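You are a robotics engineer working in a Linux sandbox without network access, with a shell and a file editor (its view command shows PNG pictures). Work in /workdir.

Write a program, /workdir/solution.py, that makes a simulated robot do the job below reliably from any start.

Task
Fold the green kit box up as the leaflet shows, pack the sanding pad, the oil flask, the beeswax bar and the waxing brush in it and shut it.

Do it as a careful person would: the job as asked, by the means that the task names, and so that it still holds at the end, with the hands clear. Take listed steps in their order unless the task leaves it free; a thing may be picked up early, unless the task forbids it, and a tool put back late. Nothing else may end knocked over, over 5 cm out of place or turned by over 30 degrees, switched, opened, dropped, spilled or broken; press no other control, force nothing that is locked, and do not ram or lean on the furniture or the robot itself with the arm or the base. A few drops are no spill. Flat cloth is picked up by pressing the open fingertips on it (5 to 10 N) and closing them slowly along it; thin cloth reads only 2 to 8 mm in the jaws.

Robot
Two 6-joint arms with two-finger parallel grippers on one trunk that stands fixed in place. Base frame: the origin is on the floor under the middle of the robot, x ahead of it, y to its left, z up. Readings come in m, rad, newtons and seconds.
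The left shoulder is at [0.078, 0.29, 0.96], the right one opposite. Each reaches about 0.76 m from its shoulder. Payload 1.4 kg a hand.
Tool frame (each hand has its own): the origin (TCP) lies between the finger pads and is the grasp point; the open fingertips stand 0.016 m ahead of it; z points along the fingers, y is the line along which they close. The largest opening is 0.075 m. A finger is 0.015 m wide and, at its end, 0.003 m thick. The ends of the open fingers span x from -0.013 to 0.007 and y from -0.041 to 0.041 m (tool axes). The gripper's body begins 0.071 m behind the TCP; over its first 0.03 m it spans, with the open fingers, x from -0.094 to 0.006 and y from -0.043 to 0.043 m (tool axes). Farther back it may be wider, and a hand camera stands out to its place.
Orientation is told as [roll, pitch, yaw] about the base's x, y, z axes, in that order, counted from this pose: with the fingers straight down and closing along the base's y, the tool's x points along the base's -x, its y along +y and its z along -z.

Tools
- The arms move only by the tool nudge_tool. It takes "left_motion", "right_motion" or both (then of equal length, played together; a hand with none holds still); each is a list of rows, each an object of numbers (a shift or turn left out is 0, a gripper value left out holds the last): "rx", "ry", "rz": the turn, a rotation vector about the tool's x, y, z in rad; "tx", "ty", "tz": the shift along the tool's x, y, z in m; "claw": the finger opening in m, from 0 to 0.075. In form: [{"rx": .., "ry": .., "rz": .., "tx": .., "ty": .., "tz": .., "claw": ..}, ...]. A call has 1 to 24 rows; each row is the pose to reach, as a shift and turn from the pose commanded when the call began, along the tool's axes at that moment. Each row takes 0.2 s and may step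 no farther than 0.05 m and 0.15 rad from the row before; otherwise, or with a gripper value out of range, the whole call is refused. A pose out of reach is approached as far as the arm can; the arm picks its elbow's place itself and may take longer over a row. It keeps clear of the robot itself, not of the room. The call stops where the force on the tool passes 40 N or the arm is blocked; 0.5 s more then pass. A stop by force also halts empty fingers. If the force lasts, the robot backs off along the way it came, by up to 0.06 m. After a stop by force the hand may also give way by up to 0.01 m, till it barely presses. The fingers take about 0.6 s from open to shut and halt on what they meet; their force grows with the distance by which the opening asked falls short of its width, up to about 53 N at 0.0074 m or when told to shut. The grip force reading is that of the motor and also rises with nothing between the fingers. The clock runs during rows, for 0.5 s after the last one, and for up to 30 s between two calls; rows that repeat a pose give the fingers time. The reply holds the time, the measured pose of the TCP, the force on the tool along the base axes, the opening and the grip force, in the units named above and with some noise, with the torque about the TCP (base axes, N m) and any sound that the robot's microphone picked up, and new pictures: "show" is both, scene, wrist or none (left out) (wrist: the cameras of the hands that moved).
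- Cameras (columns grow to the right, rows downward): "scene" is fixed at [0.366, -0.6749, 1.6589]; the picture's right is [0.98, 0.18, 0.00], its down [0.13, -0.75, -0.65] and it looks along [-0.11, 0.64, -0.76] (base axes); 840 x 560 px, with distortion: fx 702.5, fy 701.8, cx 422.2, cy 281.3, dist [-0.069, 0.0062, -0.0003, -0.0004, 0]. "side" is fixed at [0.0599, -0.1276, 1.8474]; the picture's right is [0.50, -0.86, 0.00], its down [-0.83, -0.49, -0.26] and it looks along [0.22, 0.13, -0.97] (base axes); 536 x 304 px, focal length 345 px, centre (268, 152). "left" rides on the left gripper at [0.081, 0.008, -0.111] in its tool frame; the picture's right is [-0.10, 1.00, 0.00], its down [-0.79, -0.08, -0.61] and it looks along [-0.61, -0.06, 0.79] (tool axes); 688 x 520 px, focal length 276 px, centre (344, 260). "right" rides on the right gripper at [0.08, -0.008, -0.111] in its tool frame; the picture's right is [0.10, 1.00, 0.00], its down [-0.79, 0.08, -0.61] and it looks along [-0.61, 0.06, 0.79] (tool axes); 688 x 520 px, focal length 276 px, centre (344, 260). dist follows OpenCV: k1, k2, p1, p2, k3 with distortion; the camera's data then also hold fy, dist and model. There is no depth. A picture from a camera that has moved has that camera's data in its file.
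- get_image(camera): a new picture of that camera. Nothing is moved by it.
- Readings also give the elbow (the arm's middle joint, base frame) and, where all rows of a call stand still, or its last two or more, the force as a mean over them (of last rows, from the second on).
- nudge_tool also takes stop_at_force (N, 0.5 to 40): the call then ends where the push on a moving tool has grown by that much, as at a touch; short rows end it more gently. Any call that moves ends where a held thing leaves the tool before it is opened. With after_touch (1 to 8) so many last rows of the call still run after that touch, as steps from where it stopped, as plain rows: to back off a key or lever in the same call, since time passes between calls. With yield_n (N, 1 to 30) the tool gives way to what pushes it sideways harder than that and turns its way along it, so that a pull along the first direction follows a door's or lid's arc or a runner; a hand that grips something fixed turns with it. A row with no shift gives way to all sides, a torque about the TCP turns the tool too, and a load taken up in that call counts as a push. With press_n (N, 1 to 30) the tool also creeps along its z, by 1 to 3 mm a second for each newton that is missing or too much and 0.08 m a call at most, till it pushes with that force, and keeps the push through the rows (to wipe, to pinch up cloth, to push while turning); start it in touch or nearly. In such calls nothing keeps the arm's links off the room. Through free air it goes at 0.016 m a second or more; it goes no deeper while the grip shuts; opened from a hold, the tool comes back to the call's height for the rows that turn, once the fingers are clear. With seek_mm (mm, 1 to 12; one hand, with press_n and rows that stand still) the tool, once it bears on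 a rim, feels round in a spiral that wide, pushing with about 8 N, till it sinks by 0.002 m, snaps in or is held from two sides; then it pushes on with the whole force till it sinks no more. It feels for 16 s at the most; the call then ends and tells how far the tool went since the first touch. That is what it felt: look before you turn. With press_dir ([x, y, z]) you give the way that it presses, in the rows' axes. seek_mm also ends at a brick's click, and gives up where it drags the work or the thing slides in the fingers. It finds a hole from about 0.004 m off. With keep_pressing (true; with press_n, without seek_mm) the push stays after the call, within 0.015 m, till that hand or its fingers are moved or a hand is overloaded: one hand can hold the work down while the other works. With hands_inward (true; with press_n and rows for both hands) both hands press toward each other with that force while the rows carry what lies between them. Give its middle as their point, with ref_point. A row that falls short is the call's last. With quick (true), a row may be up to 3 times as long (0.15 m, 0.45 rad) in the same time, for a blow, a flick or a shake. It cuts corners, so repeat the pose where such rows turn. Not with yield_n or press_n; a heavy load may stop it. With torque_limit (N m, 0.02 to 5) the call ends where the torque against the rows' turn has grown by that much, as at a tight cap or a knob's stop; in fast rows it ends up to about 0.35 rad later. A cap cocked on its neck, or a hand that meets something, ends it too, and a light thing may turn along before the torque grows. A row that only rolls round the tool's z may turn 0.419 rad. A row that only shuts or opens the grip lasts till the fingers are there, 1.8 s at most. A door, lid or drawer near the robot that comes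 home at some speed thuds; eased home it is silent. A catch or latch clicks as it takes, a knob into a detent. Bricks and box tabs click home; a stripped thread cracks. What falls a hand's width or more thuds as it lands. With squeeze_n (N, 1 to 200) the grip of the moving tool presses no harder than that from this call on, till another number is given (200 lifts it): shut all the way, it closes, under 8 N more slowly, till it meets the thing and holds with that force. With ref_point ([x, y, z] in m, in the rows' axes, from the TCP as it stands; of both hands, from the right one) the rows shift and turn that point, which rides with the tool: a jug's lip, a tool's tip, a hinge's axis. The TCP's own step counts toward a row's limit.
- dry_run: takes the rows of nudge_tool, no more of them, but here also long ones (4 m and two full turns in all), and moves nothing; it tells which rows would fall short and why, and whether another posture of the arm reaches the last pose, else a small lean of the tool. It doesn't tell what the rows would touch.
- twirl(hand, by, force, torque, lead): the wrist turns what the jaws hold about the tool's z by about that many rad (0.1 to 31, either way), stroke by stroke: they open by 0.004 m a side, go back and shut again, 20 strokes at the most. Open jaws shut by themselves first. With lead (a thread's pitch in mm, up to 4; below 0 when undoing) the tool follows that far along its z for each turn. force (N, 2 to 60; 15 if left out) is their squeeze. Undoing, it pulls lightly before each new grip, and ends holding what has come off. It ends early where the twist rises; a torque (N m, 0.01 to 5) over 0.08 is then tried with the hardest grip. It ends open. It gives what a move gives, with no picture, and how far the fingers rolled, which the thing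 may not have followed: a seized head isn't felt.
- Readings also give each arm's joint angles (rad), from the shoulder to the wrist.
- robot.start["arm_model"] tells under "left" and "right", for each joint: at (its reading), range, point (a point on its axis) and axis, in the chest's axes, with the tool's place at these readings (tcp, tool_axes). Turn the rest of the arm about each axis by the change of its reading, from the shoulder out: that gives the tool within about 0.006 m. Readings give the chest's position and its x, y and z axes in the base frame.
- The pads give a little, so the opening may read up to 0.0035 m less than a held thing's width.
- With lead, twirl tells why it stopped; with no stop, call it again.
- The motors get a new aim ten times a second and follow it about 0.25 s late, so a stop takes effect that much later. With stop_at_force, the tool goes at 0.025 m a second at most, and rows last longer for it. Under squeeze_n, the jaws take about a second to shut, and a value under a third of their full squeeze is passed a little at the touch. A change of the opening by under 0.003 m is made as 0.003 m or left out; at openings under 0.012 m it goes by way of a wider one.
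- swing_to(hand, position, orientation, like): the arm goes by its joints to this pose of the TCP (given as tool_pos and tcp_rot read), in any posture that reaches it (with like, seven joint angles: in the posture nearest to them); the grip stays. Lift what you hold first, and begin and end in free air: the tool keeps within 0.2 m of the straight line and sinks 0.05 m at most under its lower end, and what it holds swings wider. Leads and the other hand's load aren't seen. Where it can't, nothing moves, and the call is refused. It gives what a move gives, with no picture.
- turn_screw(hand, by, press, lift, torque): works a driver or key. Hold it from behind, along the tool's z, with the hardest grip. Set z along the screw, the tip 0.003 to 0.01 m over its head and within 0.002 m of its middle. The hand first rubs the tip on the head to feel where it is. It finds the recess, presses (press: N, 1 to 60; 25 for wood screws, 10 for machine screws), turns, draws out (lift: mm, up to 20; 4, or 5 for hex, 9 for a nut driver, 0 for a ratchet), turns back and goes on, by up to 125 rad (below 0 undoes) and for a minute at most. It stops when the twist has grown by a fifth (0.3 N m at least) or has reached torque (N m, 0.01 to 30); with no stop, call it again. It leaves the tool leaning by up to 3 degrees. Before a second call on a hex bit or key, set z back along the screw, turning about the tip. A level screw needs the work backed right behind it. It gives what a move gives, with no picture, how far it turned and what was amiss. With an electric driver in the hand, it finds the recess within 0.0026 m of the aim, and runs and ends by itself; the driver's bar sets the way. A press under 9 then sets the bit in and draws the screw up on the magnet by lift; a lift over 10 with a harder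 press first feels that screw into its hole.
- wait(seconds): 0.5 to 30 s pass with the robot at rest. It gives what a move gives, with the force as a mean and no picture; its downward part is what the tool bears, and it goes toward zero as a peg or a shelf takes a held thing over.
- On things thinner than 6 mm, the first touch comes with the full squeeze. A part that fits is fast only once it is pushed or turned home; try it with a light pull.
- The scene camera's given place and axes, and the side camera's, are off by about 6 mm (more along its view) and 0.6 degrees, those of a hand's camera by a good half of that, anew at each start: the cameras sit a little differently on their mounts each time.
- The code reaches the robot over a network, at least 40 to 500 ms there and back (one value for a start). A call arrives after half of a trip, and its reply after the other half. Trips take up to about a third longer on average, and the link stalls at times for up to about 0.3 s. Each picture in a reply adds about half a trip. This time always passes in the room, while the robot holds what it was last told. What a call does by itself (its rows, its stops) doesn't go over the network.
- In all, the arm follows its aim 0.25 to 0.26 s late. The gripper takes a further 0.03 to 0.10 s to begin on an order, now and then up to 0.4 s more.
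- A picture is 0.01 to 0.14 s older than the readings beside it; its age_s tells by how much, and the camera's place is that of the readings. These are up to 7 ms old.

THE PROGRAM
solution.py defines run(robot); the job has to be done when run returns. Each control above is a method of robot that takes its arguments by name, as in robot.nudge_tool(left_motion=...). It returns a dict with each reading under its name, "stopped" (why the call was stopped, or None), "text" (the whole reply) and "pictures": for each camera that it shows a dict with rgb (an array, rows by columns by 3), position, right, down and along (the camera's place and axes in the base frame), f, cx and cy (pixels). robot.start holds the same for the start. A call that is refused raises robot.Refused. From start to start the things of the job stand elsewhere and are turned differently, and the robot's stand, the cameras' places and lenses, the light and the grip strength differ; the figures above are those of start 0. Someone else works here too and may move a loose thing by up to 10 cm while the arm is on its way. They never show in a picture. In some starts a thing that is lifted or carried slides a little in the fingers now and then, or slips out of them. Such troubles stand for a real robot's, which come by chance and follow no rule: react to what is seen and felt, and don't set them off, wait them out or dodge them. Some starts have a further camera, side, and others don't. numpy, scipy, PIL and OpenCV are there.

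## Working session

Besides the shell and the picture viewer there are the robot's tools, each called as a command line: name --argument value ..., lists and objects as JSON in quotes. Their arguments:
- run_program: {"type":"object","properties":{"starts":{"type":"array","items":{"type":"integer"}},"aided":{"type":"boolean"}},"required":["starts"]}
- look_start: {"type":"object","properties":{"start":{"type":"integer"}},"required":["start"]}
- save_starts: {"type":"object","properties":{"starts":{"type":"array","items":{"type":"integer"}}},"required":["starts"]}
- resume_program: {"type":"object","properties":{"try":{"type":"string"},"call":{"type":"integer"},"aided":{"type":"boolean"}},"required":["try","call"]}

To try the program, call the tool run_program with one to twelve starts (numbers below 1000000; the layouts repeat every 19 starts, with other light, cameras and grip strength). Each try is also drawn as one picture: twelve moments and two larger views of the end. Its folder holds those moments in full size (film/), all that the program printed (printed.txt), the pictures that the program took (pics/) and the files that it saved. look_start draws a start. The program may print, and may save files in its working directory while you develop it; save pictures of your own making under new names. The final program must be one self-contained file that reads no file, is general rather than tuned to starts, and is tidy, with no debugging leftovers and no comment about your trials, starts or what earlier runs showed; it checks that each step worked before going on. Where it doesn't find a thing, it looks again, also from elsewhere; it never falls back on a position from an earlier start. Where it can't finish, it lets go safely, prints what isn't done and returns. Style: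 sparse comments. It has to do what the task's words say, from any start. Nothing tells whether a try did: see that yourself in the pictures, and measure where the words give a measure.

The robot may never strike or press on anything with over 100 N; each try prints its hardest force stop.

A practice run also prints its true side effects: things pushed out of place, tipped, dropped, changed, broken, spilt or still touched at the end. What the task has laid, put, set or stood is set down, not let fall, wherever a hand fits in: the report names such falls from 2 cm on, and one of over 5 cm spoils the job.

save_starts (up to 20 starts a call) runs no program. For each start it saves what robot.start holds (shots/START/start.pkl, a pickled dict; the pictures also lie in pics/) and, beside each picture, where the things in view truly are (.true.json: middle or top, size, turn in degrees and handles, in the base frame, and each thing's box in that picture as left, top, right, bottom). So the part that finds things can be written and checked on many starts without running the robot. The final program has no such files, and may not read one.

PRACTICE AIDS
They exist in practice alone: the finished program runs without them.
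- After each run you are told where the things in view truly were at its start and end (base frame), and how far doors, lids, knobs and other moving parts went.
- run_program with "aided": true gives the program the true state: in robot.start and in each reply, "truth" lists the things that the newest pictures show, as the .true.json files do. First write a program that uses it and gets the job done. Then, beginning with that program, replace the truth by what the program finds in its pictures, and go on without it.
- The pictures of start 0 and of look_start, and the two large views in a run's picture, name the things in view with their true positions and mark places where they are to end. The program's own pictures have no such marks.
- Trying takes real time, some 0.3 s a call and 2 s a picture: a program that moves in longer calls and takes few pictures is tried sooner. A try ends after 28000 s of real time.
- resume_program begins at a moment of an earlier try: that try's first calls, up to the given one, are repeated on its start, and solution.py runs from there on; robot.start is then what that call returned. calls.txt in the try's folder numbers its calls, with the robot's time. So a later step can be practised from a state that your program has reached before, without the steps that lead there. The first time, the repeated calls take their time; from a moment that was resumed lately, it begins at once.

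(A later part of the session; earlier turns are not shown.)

run_program --starts '[41,42,43,44,46,47,49,50,51,52,53,56]' --aided true

```text
start 41: the program ran to its end; ended at 1620 s after 1042 calls; force stops 0; side effects: none; picture: runs/046_start41/film.png
truly, at the start (base frame, m): green kit box middle [0.442, 0.1, 0.741], turned 171.0 degrees; sanding pad middle [0.408, -0.318, 0.749], turned -165.0 degrees; green kit box inside top [0.442, 0.098, 0.743], turned 171.0 degrees; oil flask middle [0.565, -0.262, 0.749], turned -95.0 degrees; beeswax bar middle [0.713, -0.293, 0.749], turned -4.0 degrees; waxing brush middle [0.376, -0.245, 0.749], turned -156.0 degrees; green kit box right back ear middle [0.309, 0.021, 0.741], turned to 0.0 degrees (shut 90.0, open 0.0); green kit box right side middle [0.325, 0.119, 0.741], turned to -0.0 degrees (shut 90.0, open 0.0); green kit box right lid wing middle [0.304, -0.079, 0.741], turned to 0.0 degrees (shut 90.0, open 0.0); green kit box back wall middle [0.426, 0.001, 0.741], turned to -0.0 degrees (shut 90.0, open 0.0); green kit box lid flap middle [0.395, -0.183, 0.741], turned to 0.0 degrees (shut 90.0, open 0.0); green kit box right front ear middle [0.342, 0.218, 0.741], turned to -0.0 degrees (shut 90.0, open 0.0); green kit box lid middle [0.41, -0.094, 0.741], turned to 0.0 degrees (shut 90.0, open 0.0); green kit box front wall middle [0.459, 0.199, 0.741], turned to -0.0 degrees (shut 90.0, open 0.0); green kit box wall top middle [0.463, 0.229, 0.741], turned to -0.0 degrees (shut 90.0, open 0.0); green kit box left back ear middle [0.542, -0.018, 0.741], turned to 0.0 degrees (shut 90.0, open 0.0)
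truly, at the end (base frame, m): green kit box middle [0.461, 0.138, 0.741], turned -175.0 degrees; sanding pad middle [0.499, 0.167, 0.752], turned -178.0 degrees; green kit box inside top [0.461, 0.136, 0.743], turned -175.0 degrees; oil flask middle [0.422, 0.155, 0.752], turned -176.0 degrees; beeswax bar middle [0.498, 0.109, 0.752], turned 4.0 degrees; waxing brush middle [0.418, 0.102, 0.752], turned -176.0 degrees; green kit box right lid wing middle [0.374, 0.123, 0.816], turned to 87.2 degrees (shut 90.0, open 0.0); green kit box lid flap middle [0.456, 0.197, 0.871], turned to 23.5 degrees (shut 90.0, open 0.0); green kit box lid middle [0.462, 0.117, 0.831], turned to 64.3 degrees (shut 90.0, open 0.0); green kit box right side middle [0.369, 0.13, 0.768], turned to 89.1 degrees (shut 90.0, open 0.0); green kit box right back ear middle [0.404, 0.062, 0.768], turned to 89.2 degrees (shut 90.0, open 0.0); green kit box wall top middle [0.455, 0.209, 0.795], turned to 82.9 degrees (shut 90.0, open 0.0); green kit box back wall middle [0.467, 0.061, 0.768], turned to 83.7 degrees (shut 90.0, open 0.0); green kit box inner wall middle [0.455, 0.205, 0.769], turned to 96.3 degrees (shut 90.0, open 0.0); green kit box front wall middle [0.454, 0.212, 0.768], turned to 89.5 degrees (shut 90.0, open 0.0); green kit box left lid wing middle [0.549, 0.137, 0.816], turned to 87.2 degrees (shut 90.0, open 0.0)
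truly, parts that move: green kit box right back ear turns from 90 (shut) to 0 (open) degrees: 0 at the start, -29.1 to 162.4 on the way, 89.2 at the end; green kit box right side turns from 90 (shut) to 0 (open) degrees: -0 at the start, -0 to 147.5 on the way, 89.1 at the end; green kit box right lid wing turns from 90 (shut) to 0 (open) degrees: 0 at the start, 0 to 161.9 on the way, 87.2 at the end; green kit box back wall turns from 90 (shut) to 0 (open) degrees: -0 at the start, -0.7 to 90.5 on the way, 83.7 at the end; green kit box lid flap turns from 90 (shut) to 0 (open) degrees: 0 at the start, -10.5 to 106.3 on the way, 23.5 at the end; green kit box right front ear turns from 90 (shut) to 0 (open) degrees: -0 at the start, -29.1 to 160.1 on the way, 89.6 at the end; green kit box lid turns from 90 (shut) to 0 (open) degrees: 0 at the start, -0.5 to 91.1 on the way, 64.3 at the end; green kit box front wall turns from 90 (shut) to 0 (open) degrees: -0 at the start, -0.1 to 90.6 on the way, 89.5 at the end
TROUBLE could not shut the lid

start 42: the program ran to its end; ended at 1876 s after 938 calls; force stops 0; side effects: none; picture: runs/046_start42/film.png
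truly, at the start (base frame, m): green kit box middle [0.442, 0.198, 0.741], turned -167.0 degrees; sanding pad middle [0.433, -0.169, 0.749], turned -91.0 degrees; green kit box inside top [0.442, 0.196, 0.743], turned -167.0 degrees; oil flask middle [0.363, -0.162, 0.749], turned 93.0 degrees; beeswax bar middle [0.303, -0.041, 0.749], turned 80.0 degrees; waxing brush middle [0.542, -0.179, 0.749], turned -126.0 degrees; green kit box right side middle [0.327, 0.171, 0.741], turned to -0.0 degrees (shut 90.0, open 0.0); green kit box right back ear middle [0.35, 0.074, 0.741], turned to 0.0 degrees (shut 90.0, open 0.0); green kit box right lid wing middle [0.383, -0.021, 0.741], turned to 0.0 degrees (shut 90.0, open 0.0); green kit box lid flap middle [0.507, -0.082, 0.741], turned to 0.0 degrees (shut 90.0, open 0.0); green kit box right front ear middle [0.304, 0.269, 0.741], turned to -0.0 degrees (shut 90.0, open 0.0); green kit box back wall middle [0.465, 0.1, 0.741], turned to -0.0 degrees (shut 90.0, open 0.0); green kit box lid middle [0.487, 0.007, 0.741], turned to 0.0 degrees (shut 90.0, open 0.0); green kit box front wall middle [0.419, 0.296, 0.741], turned to -0.0 degrees (shut 90.0, open 0.0); green kit box wall top middle [0.412, 0.325, 0.741], turned to -0.0 degrees (shut 90.0, open 0.0); green kit box inner wall middle [0.406, 0.354, 0.741], turned to -0.0 degrees (shut 90.0, open 0.0)
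truly, at the end (base frame, m): green kit box middle [0.453, 0.275, 0.741], turned 175.0 degrees; green kit box inside top [0.453, 0.273, 0.743], turned 175.0 degrees; green kit box lid middle [0.452, 0.268, 0.791], turned to 94.9 degrees (shut 90.0, open 0.0); green kit box right lid wing middle [0.366, 0.277, 0.771], turned to 90.8 degrees (shut 90.0, open 0.0); green kit box wall top middle [0.459, 0.345, 0.795], turned to 83.7 degrees (shut 90.0, open 0.0); green kit box right side middle [0.362, 0.282, 0.768], turned to 89.8 degrees (shut 90.0, open 0.0); green kit box inner wall middle [0.458, 0.342, 0.769], turned to 95.5 degrees (shut 90.0, open 0.0); green kit box lid flap middle [0.458, 0.337, 0.766], turned to 84.8 degrees (shut 90.0, open 0.0); green kit box back wall middle [0.447, 0.2, 0.768], turned to 87.8 degrees (shut 90.0, open 0.0); green kit box front wall middle [0.459, 0.349, 0.768], turned to 89.5 degrees (shut 90.0, open 0.0); green kit box left side middle [0.544, 0.267, 0.768], turned to 89.8 degrees (shut 90.0, open 0.0); duster middle [0.427, 0.571, 0.759], its own corners [[0.402, 0.608, 0.741], [0.387, 0.519, 0.741], [0.458, 0.557, 0.741], [0.523, 0.607, 0.748]], 21% lying open; leaflet middle [0.729, 0.101, 0.873], turned -88.0 degrees; tray middle [0.63, 0.57, 0.754], turned -90.0 degrees
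truly, parts that move: green kit box right side turns from 90 (shut) to 0 (open) degrees: -0 at the start, -0 to 143 on the way, 89.8 at the end; green kit box right back ear turns from 90 (shut) to 0 (open) degrees: 0 at the start, -18 to 163.1 on the way, 89.7 at the end; green kit box right lid wing turns from 90 (shut) to 0 (open) degrees: 0 at the start, 0 to 165.4 on the way, 90.8 at the end; green kit box lid flap turns from 90 (shut) to 0 (open) degrees: 0 at the start, -9.1 to 99.9 on the way, 84.8 at the end; green kit box right front ear turns from 90 (shut) to 0 (open) degrees: -0 at the start, -18 to 152.6 on the way, 89.6 at the end; green kit box back wall turns from 90 (shut) to 0 (open) degrees: -0 at the start, -1.1 to 90.5 on the way, 87.8 at the end; green kit box lid turns from 90 (shut) to 0 (open) degrees: 0 at the start, -2.8 to 95 on the way, 94.9 at the end; green kit box front wall turns from 90 (shut) to 0 (open) degrees: -0 at the start, -0.1 to 90.7 on the way, 89.5 at the end

start 43: the program ran to its end; ended at 1328 s after 716 calls; force stops 0; side effects: kit oil was dropped, not set down; oil flask was let fall 10 cm into its place; picture: runs/046_start43/film.png
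truly, at the start (base frame, m): green kit box middle [0.353, 0.142, 0.741], turned -154.0 degrees; sanding pad middle [0.322, -0.219, 0.749], turned -75.0 degrees; green kit box inside top [0.353, 0.14, 0.743], turned -154.0 degrees; oil flask middle [0.504, -0.224, 0.749], turned 3.0 degrees; beeswax bar middle [0.629, -0.2, 0.749], turned 66.0 degrees; waxing brush middle [0.276, -0.141, 0.749], turned -10.0 degrees; green kit box right lid wing middle [0.345, -0.084, 0.741], turned to 0.0 degrees (shut 90.0, open 0.0); green kit box right side middle [0.247, 0.09, 0.741], turned to -0.0 degrees (shut 90.0, open 0.0); green kit box right back ear middle [0.291, 0.0, 0.741], turned to 0.0 degrees (shut 90.0, open 0.0); green kit box right front ear middle [0.203, 0.18, 0.741], turned to -0.0 degrees (shut 90.0, open 0.0); green kit box lid middle [0.439, -0.034, 0.741], turned to -0.0 degrees (shut 90.0, open 0.0); green kit box lid flap middle [0.479, -0.116, 0.741], turned to 0.0 degrees (shut 90.0, open 0.0); green kit box back wall middle [0.397, 0.052, 0.741], turned to -0.0 degrees (shut 90.0, open 0.0); green kit box front wall middle [0.308, 0.232, 0.741], turned to -0.0 degrees (shut 90.0, open 0.0); green kit box wall top middle [0.295, 0.259, 0.741], turned to -0.0 degrees (shut 90.0, open 0.0); green kit box inner wall middle [0.282, 0.286, 0.741], turned to -0.0 degrees (shut 90.0, open 0.0)
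truly, at the end (base frame, m): green kit box middle [0.432, 0.139, 0.741], turned 178.0 degrees; sanding pad middle [0.387, 0.107, 0.752], turned 180.0 degrees; green kit box inside top [0.432, 0.137, 0.743], turned 178.0 degrees; oil flask middle [0.474, -0.085, 0.753], turned -51.0 degrees; beeswax bar middle [0.399, 0.162, 0.752], turned -1.0 degrees; waxing brush middle [0.326, 0.292, 0.749], turned 180.0 degrees; green kit box wall top middle [0.434, 0.21, 0.795], turned to 86.1 degrees (shut 90.0, open 0.0); green kit box front wall middle [0.434, 0.213, 0.768], turned to 89.5 degrees (shut 90.0, open 0.0); green kit box left side middle [0.523, 0.136, 0.768], turned to 90.6 degrees (shut 90.0, open 0.0); duster middle [0.377, 0.521, 0.759], its own corners [[0.352, 0.558, 0.741], [0.337, 0.469, 0.741], [0.408, 0.507, 0.741], [0.473, 0.557, 0.748]], 21% lying open; green kit box right side middle [0.34, 0.141, 0.768], turned to 89.0 degrees (shut 90.0, open 0.0); tray middle [0.58, 0.52, 0.754], turned -90.0 degrees; leaflet middle [0.688, 0.134, 0.873], turned -92.0 degrees; green kit box left back ear middle [0.492, 0.062, 0.768], turned to 80.6 degrees (shut 90.0, open 0.0); green kit box lid flap middle [0.424, -0.141, 0.758], turned to 50.1 degrees (shut 90.0, open 0.0); green kit box right back ear middle [0.367, 0.065, 0.769], turned to 80.6 degrees (shut 90.0, open 0.0)
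truly, parts that move: green kit box right lid wing turns from 90 (shut) to 0 (open) degrees: 0 at the start, 0 to 164.1 on the way, 90.7 at the end; green kit box right side turns from 90 (shut) to 0 (open) degrees: -0 at the start, -0 to 143.4 on the way, 89 at the end; green kit box right back ear turns from 90 (shut) to 0 (open) degrees: 0 at the start, -18.2 to 162.2 on the way, 80.6 at the end; green kit box right front ear turns from 90 (shut) to 0 (open) degrees: -0 at the start, -18.2 to 160.5 on the way, 89.6 at the end; green kit box lid turns from 90 (shut) to 0 (open) degrees: -0 at the start, -3.4 to 12.1 on the way, -3.4 at the end; green kit box lid flap turns from 90 (shut) to 0 (open) degrees: 0 at the start, -8.5 to 101.8 on the way, 50.1 at the end; green kit box back wall turns from 90 (shut) to 0 (open) degrees: -0 at the start, -1.2 to 83.1 on the way, 2.4 at the end; green kit box front wall turns from 90 (shut) to 0 (open) degrees: -0 at the start, -0.1 to 90.8 on the way, 89.5 at the end
TROUBLE could not find the oil flask

start 44: the program ran to its end; ended at 1683 s after 939 calls; force stops 1, the hardest at 40 N; side effects: none; picture: runs/046_start44/film.png
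truly, at the start (base frame, m): green kit box middle [0.44, 0.203, 0.741], turned 144.0 degrees; sanding pad middle [0.43, -0.247, 0.749], turned 2.0 degrees; green kit box inside top [0.439, 0.201, 0.743], turned 144.0 degrees; oil flask middle [0.571, -0.108, 0.749], turned -18.0 degrees; beeswax bar middle [0.403, -0.154, 0.749], turned -118.0 degrees; waxing brush middle [0.322, -0.165, 0.749], turned -4.0 degrees; green kit box right lid wing middle [0.237, 0.103, 0.741], turned to 0.0 degrees (shut 90.0, open 0.0); green kit box right back ear middle [0.286, 0.19, 0.741], turned to 0.0 degrees (shut 90.0, open 0.0); green kit box lid middle [0.326, 0.043, 0.741], turned to -0.0 degrees (shut 90.0, open 0.0); green kit box back wall middle [0.382, 0.121, 0.741], turned to -0.0 degrees (shut 90.0, open 0.0); green kit box lid flap middle [0.273, -0.031, 0.741], turned to 0.0 degrees (shut 90.0, open 0.0); green kit box right side middle [0.344, 0.272, 0.741], turned to 0.0 degrees (shut 90.0, open 0.0); green kit box left lid wing middle [0.411, -0.022, 0.741], turned to 0.0 degrees (shut 90.0, open 0.0); green kit box left back ear middle [0.478, 0.053, 0.741], turned to 0.0 degrees (shut 90.0, open 0.0); green kit box left side middle [0.536, 0.134, 0.741], turned to -0.0 degrees (shut 90.0, open 0.0); green kit box right front ear middle [0.403, 0.353, 0.741], turned to -0.0 degrees (shut 90.0, open 0.0)
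truly, at the end (base frame, m): green kit box right lid wing middle [0.36, 0.248, 0.771], turned to 88.9 degrees (shut 90.0, open 0.0); green kit box right side middle [0.356, 0.253, 0.768], turned to 89.7 degrees (shut 90.0, open 0.0); green kit box wall top middle [0.447, 0.325, 0.795], turned to 84.9 degrees (shut 90.0, open 0.0); green kit box lid middle [0.447, 0.247, 0.791], turned to 95.0 degrees (shut 90.0, open 0.0); green kit box inner wall middle [0.447, 0.321, 0.769], turned to 94.4 degrees (shut 90.0, open 0.0); green kit box lid flap middle [0.447, 0.316, 0.766], turned to 84.7 degrees (shut 90.0, open 0.0); green kit box front wall middle [0.447, 0.328, 0.768], turned to 89.5 degrees (shut 90.0, open 0.0); green kit box back wall middle [0.448, 0.178, 0.768], turned to 87.8 degrees (shut 90.0, open 0.0); green kit box left side middle [0.539, 0.254, 0.768], turned to 89.8 degrees (shut 90.0, open 0.0); duster middle [0.427, 0.521, 0.759], its own corners [[0.402, 0.558, 0.741], [0.387, 0.469, 0.741], [0.458, 0.507, 0.741], [0.523, 0.557, 0.748]], 21% lying open; tray middle [0.63, 0.52, 0.754], turned -90.0 degrees
truly, parts that move: green kit box right lid wing turns from 90 (shut) to 0 (open) degrees: 0 at the start, 0 to 163.4 on the way, 88.9 at the end; green kit box right back ear turns from 90 (shut) to 0 (open) degrees: 0 at the start, -20.4 to 163.3 on the way, 89.3 at the end; green kit box lid turns from 90 (shut) to 0 (open) degrees: -0 at the start, -1 to 95 on the way, 95 at the end; green kit box back wall turns from 90 (shut) to 0 (open) degrees: -0 at the start, -1 to 90.5 on the way, 87.8 at the end; green kit box lid flap turns from 90 (shut) to 0 (open) degrees: 0 at the start, -8.2 to 108.7 on the way, 84.7 at the end; green kit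 box right side turns from 90 (shut) to 0 (open) degrees: 0 at the start, 0 to 144 on the way, 89.7 at the end; green kit box left lid wing turns from 90 (shut) to 0 (open) degrees: 0 at the start, 0 to 164.3 on the way, 89.2 at the end; green kit box left back ear turns from 90 (shut) to 0 (open) degrees: 0 at the start, -20.9 to 158.7 on the way, 89.3 at the end

start 46: the program ran to its end; ended at 1502 s after 792 calls; force stops 0; side effects: none; picture: runs/046_start46/film.png
truly, at the start (base frame, m): green kit box middle [0.351, 0.25, 0.741], turned 162.0 degrees; sanding pad middle [0.255, -0.12, 0.749], turned -44.0 degrees; green kit box inside top [0.35, 0.248, 0.743], turned 162.0 degrees; oil flask middle [0.434, -0.17, 0.749], turned -100.0 degrees; beeswax bar middle [0.344, -0.137, 0.749], turned 62.0 degrees; waxing brush middle [0.531, -0.189, 0.749], turned -47.0 degrees; green kit box lid middle [0.29, 0.063, 0.741], turned to 0.0 degrees (shut 90.0, open 0.0); green kit box right lid wing middle [0.187, 0.093, 0.741], turned to 0.0 degrees (shut 90.0, open 0.0); green kit box lid flap middle [0.262, -0.024, 0.741], turned to 0.0 degrees (shut 90.0, open 0.0); green kit box back wall middle [0.319, 0.154, 0.741], turned to -0.0 degrees (shut 90.0, open 0.0); green kit box right back ear middle [0.207, 0.191, 0.741], turned to 0.0 degrees (shut 90.0, open 0.0); green kit box left lid wing middle [0.391, 0.027, 0.741], turned to 0.0 degrees (shut 90.0, open 0.0); green kit box left back ear middle [0.432, 0.118, 0.741], turned to 0.0 degrees (shut 90.0, open 0.0); green kit box right side middle [0.238, 0.286, 0.741], turned to -0.0 degrees (shut 90.0, open 0.0); green kit box left side middle [0.463, 0.213, 0.741], turned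 to -0.0 degrees (shut 90.0, open 0.0); green kit box front wall middle [0.382, 0.345, 0.741], turned to -0.0 degrees (shut 90.0, open 0.0)
truly, at the end (base frame, m): green kit box middle [0.374, 0.315, 0.741], turned 177.0 degrees; sanding pad middle [0.331, 0.285, 0.752], turned -3.0 degrees; green kit box inside top [0.374, 0.313, 0.743], turned 177.0 degrees; oil flask middle [0.412, 0.283, 0.752], turned -3.0 degrees; beeswax bar middle [0.333, 0.34, 0.752], turned -2.0 degrees; waxing brush middle [0.41, 0.337, 0.752], turned 177.0 degrees; green kit box wall top middle [0.377, 0.386, 0.795], turned to 85.8 degrees (shut 90.0, open 0.0); green kit box left side middle [0.466, 0.31, 0.768], turned to 89.1 degrees (shut 90.0, open 0.0); green kit box left back ear middle [0.433, 0.237, 0.768], turned to 82.6 degrees (shut 90.0, open 0.0); green kit box inner wall middle [0.377, 0.382, 0.769], turned to 93.4 degrees (shut 90.0, open 0.0); green kit box front wall middle [0.378, 0.389, 0.768], turned to 89.5 degrees (shut 90.0, open 0.0); green kit box right back ear middle [0.308, 0.245, 0.769], turned to 85.1 degrees (shut 90.0, open 0.0); green kit box right side middle [0.282, 0.319, 0.768], turned to 89.0 degrees (shut 90.0, open 0.0); green kit box back wall middle [0.369, 0.214, 0.745], turned to 7.0 degrees (shut 90.0, open 0.0); green kit box left lid wing middle [0.451, 0.115, 0.777], turned to 92.4 degrees (shut 90.0, open 0.0); green kit box lid middle [0.365, 0.12, 0.756], turned to -0.2 degrees (shut 90.0, open 0.0)
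truly, parts that move: green kit box lid turns from 90 (shut) to 0 (open) degrees: 0 at the start, -0.9 to 11.9 on the way, -0.2 at the end; green kit box right lid wing turns from 90 (shut) to 0 (open) degrees: 0 at the start, 0 to 170 on the way, 93.8 at the end; green kit box lid flap turns from 90 (shut) to 0 (open) degrees: 0 at the start, 0 to 105.7 on the way, 56 at the end; green kit box back wall turns from 90 (shut) to 0 (open) degrees: -0 at the start, -1 to 74.6 on the way, 7 at the end; green kit box right back ear turns from 90 (shut) to 0 (open) degrees: 0 at the start, -22.4 to 163.7 on the way, 85.1 at the end; green kit box left lid wing turns from 90 (shut) to 0 (open) degrees: 0 at the start, 0 to 171 on the way, 92.4 at the end; green kit box left back ear turns from 90 (shut) to 0 (open) degrees: 0 at the start, -20.8 to 159.5 on the way, 82.6 at the end; green kit box right side turns from 90 (shut) to 0 (open) degrees: -0 at the start, -0 to 144.9 on the way, 89 at the end
TROUBLE no way to shut the lid

start 47: the program ran to its end; ended at 1266 s after 807 calls; force stops 0; side effects: none; picture: runs/046_start47/film.png
truly, at the start (base frame, m): green kit box middle [0.392, 0.052, 0.741], turned -176.0 degrees; sanding pad middle [0.306, -0.353, 0.749], turned 162.0 degrees; green kit box inside top [0.392, 0.051, 0.743], turned -176.0 degrees; oil flask middle [0.409, -0.303, 0.749], turned 18.0 degrees; beeswax bar middle [0.517, -0.34, 0.749], turned 102.0 degrees; waxing brush middle [0.247, -0.269, 0.749], turned -41.0 degrees; green kit box right side middle [0.274, 0.043, 0.741], turned to -0.0 degrees (shut 90.0, open 0.0); green kit box right back ear middle [0.282, -0.057, 0.741], turned to 0.0 degrees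 (shut 90.0, open 0.0); green kit box back wall middle [0.4, -0.048, 0.741], turned to -0.0 degrees (shut 90.0, open 0.0); green kit box right front ear middle [0.267, 0.143, 0.741], turned to -0.0 degrees (shut 90.0, open 0.0); green kit box right lid wing middle [0.301, -0.155, 0.741], turned to 0.0 degrees (shut 90.0, open 0.0); green kit box front wall middle [0.384, 0.153, 0.741], turned to -0.0 degrees (shut 90.0, open 0.0); green kit box lid middle [0.407, -0.143, 0.741], turned to 0.0 degrees (shut 90.0, open 0.0); green kit box wall top middle [0.382, 0.183, 0.741], turned to -0.0 degrees (shut 90.0, open 0.0); green kit box lid flap middle [0.414, -0.234, 0.741], turned to 0.0 degrees (shut 90.0, open 0.0); green kit box inner wall middle [0.38, 0.212, 0.741], turned to -0.0 degrees (shut 90.0, open 0.0)
truly, at the end (base frame, m): green kit box lid middle [0.383, 0.126, 0.792], turned to 93.1 degrees (shut 90.0, open 0.0); green kit box right lid wing middle [0.295, 0.128, 0.772], turned to 88.7 degrees (shut 90.0, open 0.0); green kit box right side middle [0.291, 0.132, 0.768], turned to 89.5 degrees (shut 90.0, open 0.0); green kit box wall top middle [0.383, 0.203, 0.795], turned to 85.0 degrees (shut 90.0, open 0.0); green kit box lid flap middle [0.383, 0.195, 0.767], turned to 86.9 degrees (shut 90.0, open 0.0); green kit box inner wall middle [0.383, 0.199, 0.769], turned to 94.3 degrees (shut 90.0, open 0.0); green kit box back wall middle [0.383, 0.058, 0.768], turned to 89.2 degrees (shut 90.0, open 0.0); green kit box front wall middle [0.383, 0.206, 0.768], turned to 89.5 degrees (shut 90.0, open 0.0); green kit box left lid wing middle [0.471, 0.129, 0.772], turned to 88.0 degrees (shut 90.0, open 0.0); green kit box left side middle [0.475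, 0.132, 0.768], turned to 89.5 degrees (shut 90.0, open 0.0); duster middle [0.327, 0.421, 0.759], its own corners [[0.302, 0.458, 0.741], [0.287, 0.369, 0.741], [0.358, 0.407, 0.741], [0.423, 0.457, 0.748]], 21% lying open; leaflet middle [0.643, -0.03, 0.873], turned -90.0 degrees; tray middle [0.53, 0.42, 0.754], turned -90.0 degrees
truly, parts that move: green kit box right side turns from 90 (shut) to 0 (open) degrees: -0 at the start, -0 to 145.1 on the way, 89.5 at the end; green kit box right back ear turns from 90 (shut) to 0 (open) degrees: 0 at the start, -22.7 to 163.3 on the way, 89.6 at the end; green kit box back wall turns from 90 (shut) to 0 (open) degrees: -0 at the start, -2.7 to 90.5 on the way, 89.2 at the end; green kit box right front ear turns from 90 (shut) to 0 (open) degrees: -0 at the start, -22.7 to 161.8 on the way, 89.6 at the end; green kit box right lid wing turns from 90 (shut) to 0 (open) degrees: 0 at the start, 0 to 164.5 on the way, 88.7 at the end; green kit box front wall turns from 90 (shut) to 0 (open) degrees: -0 at the start, -0.1 to 90.7 on the way, 89.5 at the end; green kit box lid turns from 90 (shut) to 0 (open) degrees: 0 at the start, -1.5 to 93.1 on the way, 93.1 at the end; green kit box wall top turns from 90 (shut) to 0 (open) degrees: -0 at the start, -0.4 to 89.5 on the way, 85 at the end

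start 49: the program ran to its end; ended at 1543 s after 904 calls; force stops 1, the hardest at 40 N; side effects: none; picture: runs/046_start49/film.png
truly, at the start (base frame, m): green kit box middle [0.474, 0.137, 0.741], turned -172.0 degrees; sanding pad middle [0.452, -0.275, 0.749], turned -89.0 degrees; green kit box inside top [0.474, 0.135, 0.743], turned -172.0 degrees; oil flask middle [0.591, -0.242, 0.749], turned 171.0 degrees; beeswax bar middle [0.371, -0.284, 0.749], turned 18.0 degrees; waxing brush middle [0.362, -0.185, 0.749], turned -114.0 degrees; green kit box right lid wing middle [0.396, -0.076, 0.741], turned to 0.0 degrees (shut 90.0, open 0.0); green kit box lid flap middle [0.514, -0.147, 0.741], turned to 0.0 degrees (shut 90.0, open 0.0); green kit box right back ear middle [0.371, 0.021, 0.741], turned to 0.0 degrees (shut 90.0, open 0.0); green kit box right side middle [0.357, 0.12, 0.741], turned to -0.0 degrees (shut 90.0, open 0.0); green kit box lid middle [0.501, -0.057, 0.741], turned to 0.0 degrees (shut 90.0, open 0.0); green kit box right front ear middle [0.343, 0.22, 0.741], turned to -0.0 degrees (shut 90.0, open 0.0); green kit box back wall middle [0.488, 0.037, 0.741], turned to -0.0 degrees (shut 90.0, open 0.0); green kit box left lid wing middle [0.608, -0.046, 0.741], turned to 0.0 degrees (shut 90.0, open 0.0); green kit box front wall middle [0.46, 0.237, 0.741], turned to -0.0 degrees (shut 90.0, open 0.0); green kit box wall top middle [0.456, 0.266, 0.741], turned to -0.0 degrees (shut 90.0, open 0.0)
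truly, at the end (base frame, m): green kit box inside top [0.431, 0.261, 0.743], turned 179.0 degrees; green kit box right lid wing middle [0.343, 0.26, 0.771], turned to 88.1 degrees (shut 90.0, open 0.0); green kit box right side middle [0.339, 0.264, 0.768], turned to 89.7 degrees (shut 90.0, open 0.0); green kit box wall top middle [0.433, 0.333, 0.795], turned to 85.5 degrees (shut 90.0, open 0.0); green kit box lid middle [0.431, 0.256, 0.791], turned to 94.7 degrees (shut 90.0, open 0.0); green kit box inner wall middle [0.432, 0.33, 0.769], turned to 93.8 degrees (shut 90.0, open 0.0); green kit box lid flap middle [0.432, 0.325, 0.766], turned to 85.1 degrees (shut 90.0, open 0.0); green kit box front wall middle [0.433, 0.337, 0.768], turned to 89.5 degrees (shut 90.0, open 0.0); green kit box back wall middle [0.43, 0.187, 0.768], turned to 88.1 degrees (shut 90.0, open 0.0); green kit box left lid wing middle [0.518, 0.256, 0.771], turned to 91.2 degrees (shut 90.0, open 0.0); green kit box left side middle [0.523, 0.26, 0.768], turned to 89.7 degrees (shut 90.0, open 0.0); duster middle [0.427, 0.471, 0.759], its own corners [[0.402, 0.508, 0.741], [0.387, 0.419, 0.741], [0.458, 0.457, 0.741], [0.523, 0.507, 0.748]], 21% lying open; tray middle [0.63, 0.47, 0.754], turned -90.0 degrees
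truly, parts that move: green kit box right lid wing turns from 90 (shut) to 0 (open) degrees: 0 at the start, 0 to 167.7 on the way, 88.1 at the end; green kit box lid flap turns from 90 (shut) to 0 (open) degrees: 0 at the start, -10.8 to 104.2 on the way, 85.1 at the end; green kit box right back ear turns from 90 (shut) to 0 (open) degrees: 0 at the start, -29.9 to 162.1 on the way, 89.3 at the end; green kit box right side turns from 90 (shut) to 0 (open) degrees: -0 at the start, -0 to 147.6 on the way, 89.7 at the end; green kit box lid turns from 90 (shut) to 0 (open) degrees: 0 at the start, -0.8 to 94.7 on the way, 94.7 at the end; green kit box right front ear turns from 90 (shut) to 0 (open) degrees: -0 at the start, -30 to 160 on the way, 89.6 at the end; green kit box back wall turns from 90 (shut) to 0 (open) degrees: -0 at the start, -1.3 to 90.5 on the way, 88.1 at the end; green kit box left lid wing turns from 90 (shut) to 0 (open) degrees: 0 at the start, 0 to 169.6 on the way, 91.2 at the end

start 50: the program ran to its end; ended at 1702 s after 1098 calls; force stops 0; side effects: none; picture: runs/046_start50/film.png
truly, at the start (base frame, m): green kit box middle [0.417, 0.144, 0.741], turned 175.0 degrees; sanding pad middle [0.405, -0.269, 0.749], turned 57.0 degrees; green kit box inside top [0.417, 0.142, 0.743], turned 175.0 degrees; oil flask middle [0.307, -0.324, 0.749], turned 175.0 degrees; beeswax bar middle [0.564, -0.27, 0.749], turned 62.0 degrees; waxing brush middle [0.255, -0.159, 0.749], turned -23.0 degrees; green kit box right back ear middle [0.291, 0.055, 0.741], turned to 0.0 degrees (shut 90.0, open 0.0); green kit box right lid wing middle [0.292, -0.045, 0.741], turned to 0.0 degrees (shut 90.0, open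 0.0); green kit box right side middle [0.3, 0.155, 0.741], turned to -0.0 degrees (shut 90.0, open 0.0); green kit box back wall middle [0.408, 0.044, 0.741], turned to -0.0 degrees (shut 90.0, open 0.0); green kit box lid middle [0.399, -0.052, 0.741], turned to 0.0 degrees (shut 90.0, open 0.0); green kit box right front ear middle [0.309, 0.254, 0.741], turned to -0.0 degrees (shut 90.0, open 0.0); green kit box lid flap middle [0.391, -0.142, 0.741], turned to 0.0 degrees (shut 90.0, open 0.0); green kit box front wall middle [0.427, 0.244, 0.741], turned to -0.0 degrees (shut 90.0, open 0.0); green kit box left back ear middle [0.526, 0.033, 0.741], turned to 0.0 degrees (shut 90.0, open 0.0); green kit box left lid wing middle [0.506, -0.065, 0.741], turned to 0.0 degrees (shut 90.0, open 0.0)
truly, at the end (base frame, m): green kit box middle [0.463, 0.217, 0.741], turned 175.0 degrees; sanding pad middle [0.411, 0.192, 0.752], turned -6.0 degrees; green kit box inside top [0.463, 0.216, 0.743], turned 175.0 degrees; oil flask middle [0.484, 0.183, 0.752], turned 176.0 degrees; beeswax bar middle [0.419, 0.239, 0.752], turned -6.0 degrees; waxing brush middle [0.499, 0.239, 0.752], turned -4.0 degrees; green kit box lid flap middle [0.459, 0.167, 0.925], turned to 52.2 degrees (shut 90.0, open 0.0); green kit box right lid wing middle [0.371, 0.156, 0.848], turned to 90.3 degrees (shut 90.0, open 0.0); green kit box wall top middle [0.468, 0.288, 0.795], turned to 80.9 degrees (shut 90.0, open 0.0); green kit box lid middle [0.456, 0.129, 0.85], turned to 53.5 degrees (shut 90.0, open 0.0); green kit box right side middle [0.371, 0.225, 0.768], turned to 88.8 degrees (shut 90.0, open 0.0); green kit box right front ear middle [0.406, 0.293, 0.769], turned to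 89.6 degrees (shut 90.0, open 0.0); green kit box inner wall middle [0.468, 0.284, 0.769], turned to 98.3 degrees (shut 90.0, open 0.0); green kit box front wall middle [0.469, 0.291, 0.768], turned to 89.5 degrees (shut 90.0, open 0.0); green kit box right back ear middle [0.394, 0.15, 0.769], turned to 86.4 degrees (shut 90.0, open 0.0); green kit box left lid wing middle [0.545, 0.142, 0.848], turned to 87.8 degrees (shut 90.0, open 0.0)
truly, parts that move: green kit box right back ear turns from 90 (shut) to 0 (open) degrees: 0 at the start, -18.4 to 163.3 on the way, 86.4 at the end; green kit box right lid wing turns from 90 (shut) to 0 (open) degrees: 0 at the start, 0 to 172 on the way, 90.3 at the end; green kit box right side turns from 90 (shut) to 0 (open) degrees: -0 at the start, -0 to 143.2 on the way, 88.8 at the end; green kit box back wall turns from 90 (shut) to 0 (open) degrees: -0 at the start, -0.8 to 90.6 on the way, 51.7 at the end; green kit box lid turns from 90 (shut) to 0 (open) degrees: 0 at the start, -0.2 to 88.3 on the way, 53.5 at the end; green kit box right front ear turns from 90 (shut) to 0 (open) degrees: -0 at the start, -18.5 to 161.1 on the way, 89.6 at the end; green kit box lid flap turns from 90 (shut) to 0 (open) degrees: 0 at the start, -13.8 to 108.3 on the way, 52.2 at the end; green kit box front wall turns from 90 (shut) to 0 (open) degrees: -0 at the start, -0.1 to 90.7 on the way, 89.5 at the end
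TROUBLE could not shut the lid

start 51: the program ran to its end; ended at 1509 s after 954 calls; force stops 0; side effects: none; picture: runs/046_start51/film.png
truly, at the start (base frame, m): green kit box middle [0.394, 0.242, 0.741], turned 159.0 degrees; sanding pad middle [0.444, -0.171, 0.749], turned -33.0 degrees; green kit box inside top [0.394, 0.24, 0.743], turned 159.0 degrees; oil flask middle [0.546, -0.183, 0.749], turned 70.0 degrees; beeswax bar middle [0.272, -0.182, 0.749], turned -84.0 degrees; waxing brush middle [0.343, -0.162, 0.749], turned -41.0 degrees; green kit box back wall middle [0.358, 0.148, 0.741], turned to -0.0 degrees (shut 90.0, open 0.0); green kit box right back ear middle [0.248, 0.191, 0.741], turned to 0.0 degrees (shut 90.0, open 0.0); green kit box right side middle [0.284, 0.284, 0.741], turned to 0.0 degrees (shut 90.0, open 0.0); green kit box lid middle [0.323, 0.059, 0.741], turned to -0.0 degrees (shut 90.0, open 0.0); green kit box left back ear middle [0.468, 0.106, 0.741], turned to 0.0 degrees (shut 90.0, open 0.0); green kit box left side middle [0.504, 0.199, 0.741], turned to -0.0 degrees (shut 90.0, open 0.0); green kit box right lid wing middle [0.222, 0.094, 0.741], turned to 0.0 degrees (shut 90.0, open 0.0); green kit box front wall middle [0.431, 0.336, 0.741], turned to -0.0 degrees (shut 90.0, open 0.0); green kit box lid flap middle [0.291, -0.026, 0.741], turned to 0.0 degrees (shut 90.0, open 0.0); green kit box left lid wing middle [0.422, 0.017, 0.741], turned to 0.0 degrees (shut 90.0, open 0.0)
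truly, at the end (base frame, m): green kit box middle [0.462, 0.294, 0.741], turned 163.0 degrees; sanding pad middle [0.434, 0.333, 0.752], turned -21.0 degrees; green kit box inside top [0.461, 0.293, 0.743], turned 163.0 degrees; oil flask middle [0.41, 0.269, 0.752], turned -13.0 degrees; beeswax bar middle [0.485, 0.245, 0.752], turned -17.0 degrees; waxing brush middle [0.504, 0.304, 0.752], turned -16.0 degrees; green kit box right side middle [0.374, 0.321, 0.768], turned to 89.0 degrees (shut 90.0, open 0.0); green kit box wall top middle [0.483, 0.362, 0.795], turned to 85.3 degrees (shut 90.0, open 0.0); green kit box right lid wing middle [0.357, 0.255, 0.848], turned to 86.5 degrees (shut 90.0, open 0.0); green kit box inner wall middle [0.481, 0.359, 0.769], turned to 93.9 degrees (shut 90.0, open 0.0); green kit box front wall middle [0.483, 0.366, 0.768], turned to 89.5 degrees (shut 90.0, open 0.0); green kit box lid flap middle [0.447, 0.246, 0.926], turned to 49.1 degrees (shut 90.0, open 0.0); green kit box right back ear middle [0.381, 0.243, 0.768], turned to 86.6 degrees (shut 90.0, open 0.0); green kit box lid middle [0.436, 0.21, 0.85], turned to 53.5 degrees (shut 90.0, open 0.0); green kit box back wall middle [0.435, 0.208, 0.762], turned to 51.9 degrees (shut 90.0, open 0.0); green kit box left side middle [0.55, 0.268, 0.768], turned to 89.0 degrees (shut 90.0, open 0.0)
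truly, parts that move: green kit box back wall turns from 90 (shut) to 0 (open) degrees: -0 at the start, -0.5 to 90.5 on the way, 51.9 at the end; green kit box right back ear turns from 90 (shut) to 0 (open) degrees: 0 at the start, -22.4 to 162.7 on the way, 86.6 at the end; green kit box right side turns from 90 (shut) to 0 (open) degrees: 0 at the start, 0 to 144.8 on the way, 89 at the end; green kit box lid turns from 90 (shut) to 0 (open) degrees: -0 at the start, -0.2 to 88.4 on the way, 53.5 at the end; green kit box left back ear turns from 90 (shut) to 0 (open) degrees: 0 at the start, -24.5 to 157.1 on the way, 89 at the end; green kit box left side turns from 90 (shut) to 0 (open) degrees: -0 at the start, -0 to 145.4 on the way, 89 at the end; green kit box right lid wing turns from 90 (shut) to 0 (open) degrees: 0 at the start, 0 to 162.3 on the way, 86.5 at the end; green kit box front wall turns from 90 (shut) to 0 (open) degrees: -0 at the start, -0.1 to 90.7 on the way, 89.5 at the end
TROUBLE no way to shut the lid

start 52: the program ran to its end; ended at 1419 s after 748 calls; force stops 0; side effects: none; picture: runs/046_start52/film.png
truly, at the start (base frame, m): green kit box middle [0.389, 0.133, 0.741], turned -178.0 degrees; sanding pad middle [0.551, -0.244, 0.749], turned -70.0 degrees; green kit box inside top [0.39, 0.132, 0.743], turned -178.0 degrees; oil flask middle [0.466, -0.258, 0.749], turned -137.0 degrees; beeswax bar middle [0.347, -0.259, 0.749], turned -166.0 degrees; waxing brush middle [0.252, -0.252, 0.749], turned -46.0 degrees; green kit box right side middle [0.271, 0.128, 0.741], turned to -0.0 degrees (shut 90.0, open 0.0); green kit box right back ear middle [0.276, 0.028, 0.741], turned to 0.0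 degrees (shut 90.0, open 0.0); green kit box back wall middle [0.394, 0.033, 0.741], turned to -0.0 degrees (shut 90.0, open 0.0); green kit box right front ear middle [0.267, 0.228, 0.741], turned to -0.0 degrees (shut 90.0, open 0.0); green kit box front wall middle [0.385, 0.234, 0.741], turned to -0.0 degrees (shut 90.0, open 0.0); green kit box right lid wing middle [0.291, -0.071, 0.741], turned to 0.0 degrees (shut 90.0, open 0.0); green kit box wall top middle [0.384, 0.264, 0.741], turned to -0.0 degrees (shut 90.0, open 0.0); green kit box lid middle [0.398, -0.063, 0.741], turned to 0.0 degrees (shut 90.0, open 0.0); green kit box left side middle [0.508, 0.138, 0.741], turned to -0.0 degrees (shut 90.0, open 0.0); green kit box left back ear middle [0.511, 0.038, 0.741], turned to 0.0 degrees (shut 90.0, open 0.0)
truly, at the end (base frame, m): green kit box inside top [0.394, 0.134, 0.743], turned -178.0 degrees; green kit box right lid wing middle [0.309, 0.127, 0.771], turned to 93.2 degrees (shut 90.0, open 0.0); green kit box right side middle [0.303, 0.132, 0.768], turned to 89.8 degrees (shut 90.0, open 0.0); green kit box lid middle [0.395, 0.129, 0.791], turned to 94.9 degrees (shut 90.0, open 0.0); green kit box back wall middle [0.397, 0.061, 0.768], turned to 87.8 degrees (shut 90.0, open 0.0); green kit box wall top middle [0.391, 0.207, 0.795], turned to 86.0 degrees (shut 90.0, open 0.0); green kit box lid flap middle [0.392, 0.198, 0.766], turned to 84.8 degrees (shut 90.0, open 0.0); green kit box inner wall middle [0.392, 0.203, 0.769], turned to 93.3 degrees (shut 90.0, open 0.0); green kit box front wall middle [0.391, 0.21, 0.768], turned to 89.5 degrees (shut 90.0, open 0.0); green kit box left lid wing middle [0.481, 0.134, 0.771],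 turned to 90.4 degrees (shut 90.0, open 0.0); green kit box left side middle [0.486, 0.139, 0.768], turned to 89.8 degrees (shut 90.0, open 0.0); duster middle [0.377, 0.471, 0.759], its own corners [[0.352, 0.508, 0.741], [0.337, 0.419, 0.741], [0.408, 0.457, 0.741], [0.473, 0.507, 0.748]], 21% lying open; leaflet middle [0.695, 0.04, 0.873], turned -89.0 degrees
truly, parts that move: green kit box right side turns from 90 (shut) to 0 (open) degrees: -0 at the start, -0 to 141.2 on the way, 89.8 at the end; green kit box right back ear turns from 90 (shut) to 0 (open) degrees: 0 at the start, -13.3 to 163.9 on the way, 89.7 at the end; green kit box back wall turns from 90 (shut) to 0 (open) degrees: -0 at the start, -1.1 to 90.5 on the way, 87.8 at the end; green kit box right front ear turns from 90 (shut) to 0 (open) degrees: -0 at the start, -13.4 to 161.7 on the way, 89.6 at the end; green kit box front wall turns from 90 (shut) to 0 (open) degrees: -0 at the start, -0.1 to 90.6 on the way, 89.5 at the end; green kit box right lid wing turns from 90 (shut) to 0 (open) degrees: 0 at the start, 0 to 170.3 on the way, 93.2 at the end; green kit box wall top turns from 90 (shut) to 0 (open) degrees: -0 at the start, -0 to 87.4 on the way, 86 at the end; green kit box lid turns from 90 (shut) to 0 (open) degrees: 0 at the start, -0.4 to 95 on the way, 94.9 at the end

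start 53: the program ran to its end; ended at 1209 s after 691 calls; force stops 0; side effects: none; picture: runs/046_start53/film.png
truly, at the start (base frame, m): green kit box middle [0.437, 0.067, 0.741], turned 166.0 degrees; sanding pad middle [0.413, -0.312, 0.749], turned 79.0 degrees; green kit box inside top [0.437, 0.066, 0.743], turned 166.0 degrees; oil flask middle [0.683, -0.333, 0.749], turned 162.0 degrees; beeswax bar middle [0.541, -0.334, 0.749], turned 72.0 degrees; waxing brush middle [0.314, -0.339, 0.749], turned -85.0 degrees; green kit box right back ear middle [0.298, -0.001, 0.741], turned to 0.0 degrees (shut 90.0, open 0.0); green kit box right lid wing middle [0.285, -0.1, 0.741], turned to 0.0 degrees (shut 90.0, open 0.0); green kit box right side middle [0.322, 0.096, 0.741], turned to 0.0 degrees (shut 90.0, open 0.0); green kit box lid flap middle [0.368, -0.211, 0.741], turned to 0.0 degrees (shut 90.0, open 0.0); green kit box back wall middle [0.413, -0.031, 0.741], turned to -0.0 degrees (shut 90.0, open 0.0); green kit box lid middle [0.39, -0.123, 0.741], turned to -0.0 degrees (shut 90.0, open 0.0); green kit box right front ear middle [0.347, 0.193, 0.741], turned to -0.0 degrees (shut 90.0, open 0.0); green kit box left lid wing middle [0.493, -0.152, 0.741], turned to 0.0 degrees (shut 90.0, open 0.0); green kit box front wall middle [0.461, 0.165, 0.741], turned to -0.0 degrees (shut 90.0, open 0.0); green kit box left back ear middle [0.527, -0.058, 0.741], turned to 0.0 degrees (shut 90.0, open 0.0)
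truly, at the end (base frame, m): green kit box middle [0.403, 0.127, 0.741], turned 178.0 degrees; sanding pad middle [0.413, -0.312, 0.749], turned 79.0 degrees; green kit box inside top [0.403, 0.125, 0.743], turned 178.0 degrees; oil flask middle [0.683, -0.333, 0.749], turned 162.0 degrees; beeswax bar middle [0.541, -0.334, 0.749], turned 72.0 degrees; waxing brush middle [0.314, -0.339, 0.749], turned -85.0 degrees; green kit box wall top middle [0.405, 0.198, 0.795], turned to 84.7 degrees (shut 90.0, open 0.0); green kit box front wall middle [0.405, 0.201, 0.768], turned to 89.5 degrees (shut 90.0, open 0.0); green kit box inner wall middle [0.405, 0.194, 0.769], turned to 94.5 degrees (shut 90.0, open 0.0); green kit box right front ear middle [0.342, 0.199, 0.769], turned to 89.6 degrees (shut 90.0, open 0.0); green kit box left side middle [0.495, 0.124, 0.768], turned to 88.9 degrees (shut 90.0, open 0.0); green kit box right side middle [0.311, 0.129, 0.768], turned to 88.9 degrees (shut 90.0, open 0.0); duster middle [0.427, 0.421, 0.759], its own corners [[0.402, 0.458, 0.741], [0.387, 0.369, 0.741], [0.458, 0.407, 0.741], [0.523, 0.457, 0.748]], 21% lying open; green kit box left back ear middle [0.464, 0.05, 0.769], turned to 81.7 degrees (shut 90.0, open 0.0); green kit box right back ear middle [0.338, 0.054, 0.769], turned to 82.8 degrees (shut 90.0, open 0.0); green kit box lid flap middle [0.395, -0.152, 0.798], turned to 10.2 degrees (shut 90.0, open 0.0)
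truly, parts that move: green kit box right back ear turns from 90 (shut) to 0 (open) degrees: 0 at the start, -25 to 161.3 on the way, 82.8 at the end; green kit box right lid wing turns from 90 (shut) to 0 (open) degrees: 0 at the start, 0 to 51.8 on the way, 21.3 at the end; green kit box right side turns from 90 (shut) to 0 (open) degrees: 0 at the start, 0 to 145.8 on the way, 88.9 at the end; green kit box lid flap turns from 90 (shut) to 0 (open) degrees: 0 at the start, -2.9 to 40.3 on the way, 10.2 at the end; green kit box back wall turns from 90 (shut) to 0 (open) degrees: -0 at the start, -0.8 to 84.7 on the way, 13 at the end; green kit box lid turns from 90 (shut) to 0 (open) degrees: -0 at the start, -0.1 to 13.7 on the way, 1.8 at the end; green kit box right front ear turns from 90 (shut) to 0 (open) degrees: -0 at the start, -25 to 160.4 on the way, 89.6 at the end; green kit box left lid wing turns from 90 (shut) to 0 (open) degrees: 0 at the start, 0 to 172 on the way, 95.3 at the end
TROUBLE the box is not to be seen

start 56: the program ran to its end; ended at 1208 s after 770 calls; force stops 0; side effects: none; picture: runs/046_start56/film.png
truly, at the start (base frame, m): green kit box middle [0.353, 0.135, 0.741], turned -164.0 degrees; sanding pad middle [0.382, -0.239, 0.749], turned 23.0 degrees; green kit box inside top [0.354, 0.134, 0.743], turned -164.0 degrees; oil flask middle [0.61, -0.293, 0.749], turned -24.0 degrees; beeswax bar middle [0.48, -0.213, 0.749], turned 20.0 degrees; waxing brush middle [0.276, -0.253, 0.749], turned -136.0 degrees; green kit box right back ear middle [0.268, 0.006, 0.742], turned to 0.0 degrees (shut 90.0, open 0.0); green kit box right side middle [0.24, 0.102, 0.741], turned to 0.0 degrees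 (shut 90.0, open 0.0); green kit box back wall middle [0.382, 0.039, 0.741], turned to -0.0 degrees (shut 90.0, open 0.0); green kit box right lid wing middle [0.307, -0.086, 0.741], turned to 0.0 degrees (shut 90.0, open 0.0); green kit box right front ear middle [0.212, 0.198, 0.741], turned to 0.0 degrees (shut 90.0, open 0.0); green kit box lid middle [0.409, -0.053, 0.741], turned to -0.0 degrees (shut 90.0, open 0.0); green kit box front wall middle [0.325, 0.232, 0.741], turned to -0.0 degrees (shut 90.0, open 0.0); green kit box wall top middle [0.316, 0.261, 0.741], turned to 0.0 degrees (shut 90.0, open 0.0); green kit box left back ear middle [0.495, 0.073, 0.742], turned to 0.0 degrees (shut 90.0, open 0.0); green kit box left side middle [0.467, 0.169, 0.741], turned to 0.0 degrees (shut 90.0, open 0.0)
truly, at the end (base frame, m): green kit box middle [0.378, 0.148, 0.741], turned -179.0 degrees; green kit box inside top [0.378, 0.146, 0.743], turned -179.0 degrees; green kit box lid middle [0.378, 0.142, 0.791], turned to 93.4 degrees (shut 90.0, open 0.0); green kit box right lid wing middle [0.291, 0.143, 0.771], turned to 88.1 degrees (shut 90.0, open 0.0); green kit box right side middle [0.287, 0.146, 0.768], turned to 89.6 degrees (shut 90.0, open 0.0); green kit box wall top middle [0.377, 0.219, 0.795], turned to 87.0 degrees (shut 90.0, open 0.0); green kit box right back ear middle [0.318, 0.076, 0.768], turned to 89.6 degrees (shut 90.0, open 0.0); green kit box back wall middle [0.38, 0.074, 0.768], turned to 89.3 degrees (shut 90.0, open 0.0); green kit box inner wall middle [0.377, 0.215, 0.769], turned to 92.3 degrees (shut 90.0, open 0.0); green kit box lid flap middle [0.377, 0.211, 0.766], turned to 86.6 degrees (shut 90.0, open 0.0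); green kit box front wall middle [0.377, 0.222, 0.768], turned to 89.5 degrees (shut 90.0, open 0.0); green kit box left lid wing middle [0.466, 0.147, 0.771], turned to 88.1 degrees (shut 90.0, open 0.0); green kit box left side middle [0.47, 0.15, 0.768], turned to 89.6 degrees (shut 90.0, open 0.0); leaflet middle [0.646, 0.137, 0.873], turned -91.0 degrees; duster middle [0.327, 0.471, 0.759], its own corners [[0.302, 0.508, 0.741], [0.287, 0.419, 0.741], [0.358, 0.457, 0.741], [0.423, 0.507, 0.748]], 21% lying open; tray middle [0.53, 0.47, 0.754], turned -90.0 degrees
truly, parts that move: green kit box right back ear turns from 90 (shut) to 0 (open) degrees: 0 at the start, -21.3 to 162.6 on the way, 89.6 at the end; green kit box right side turns from 90 (shut) to 0 (open) degrees: 0 at the start, 0 to 144.4 on the way, 89.6 at the end; green kit box back wall turns from 90 (shut) to 0 (open) degrees: -0 at the start, -1.5 to 90.5 on the way, 89.3 at the end; green kit box right lid wing turns from 90 (shut) to 0 (open) degrees: 0 at the start, 0 to 159.4 on the way, 88.1 at the end; green kit box right front ear turns from 90 (shut) to 0 (open) degrees: 0 at the start, -21.4 to 161.2 on the way, 89.6 at the end; green kit box lid turns from 90 (shut) to 0 (open) degrees: -0 at the start, -0.3 to 93.4 on the way, 93.4 at the end; green kit box front wall turns from 90 (shut) to 0 (open) degrees: -0 at the start, -0.1 to 90.9 on the way, 89.5 at the end; green kit box wall top turns from 90 (shut) to 0 (open) degrees: 0 at the start, 0 to 90.8 on the way, 87 at the end
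```

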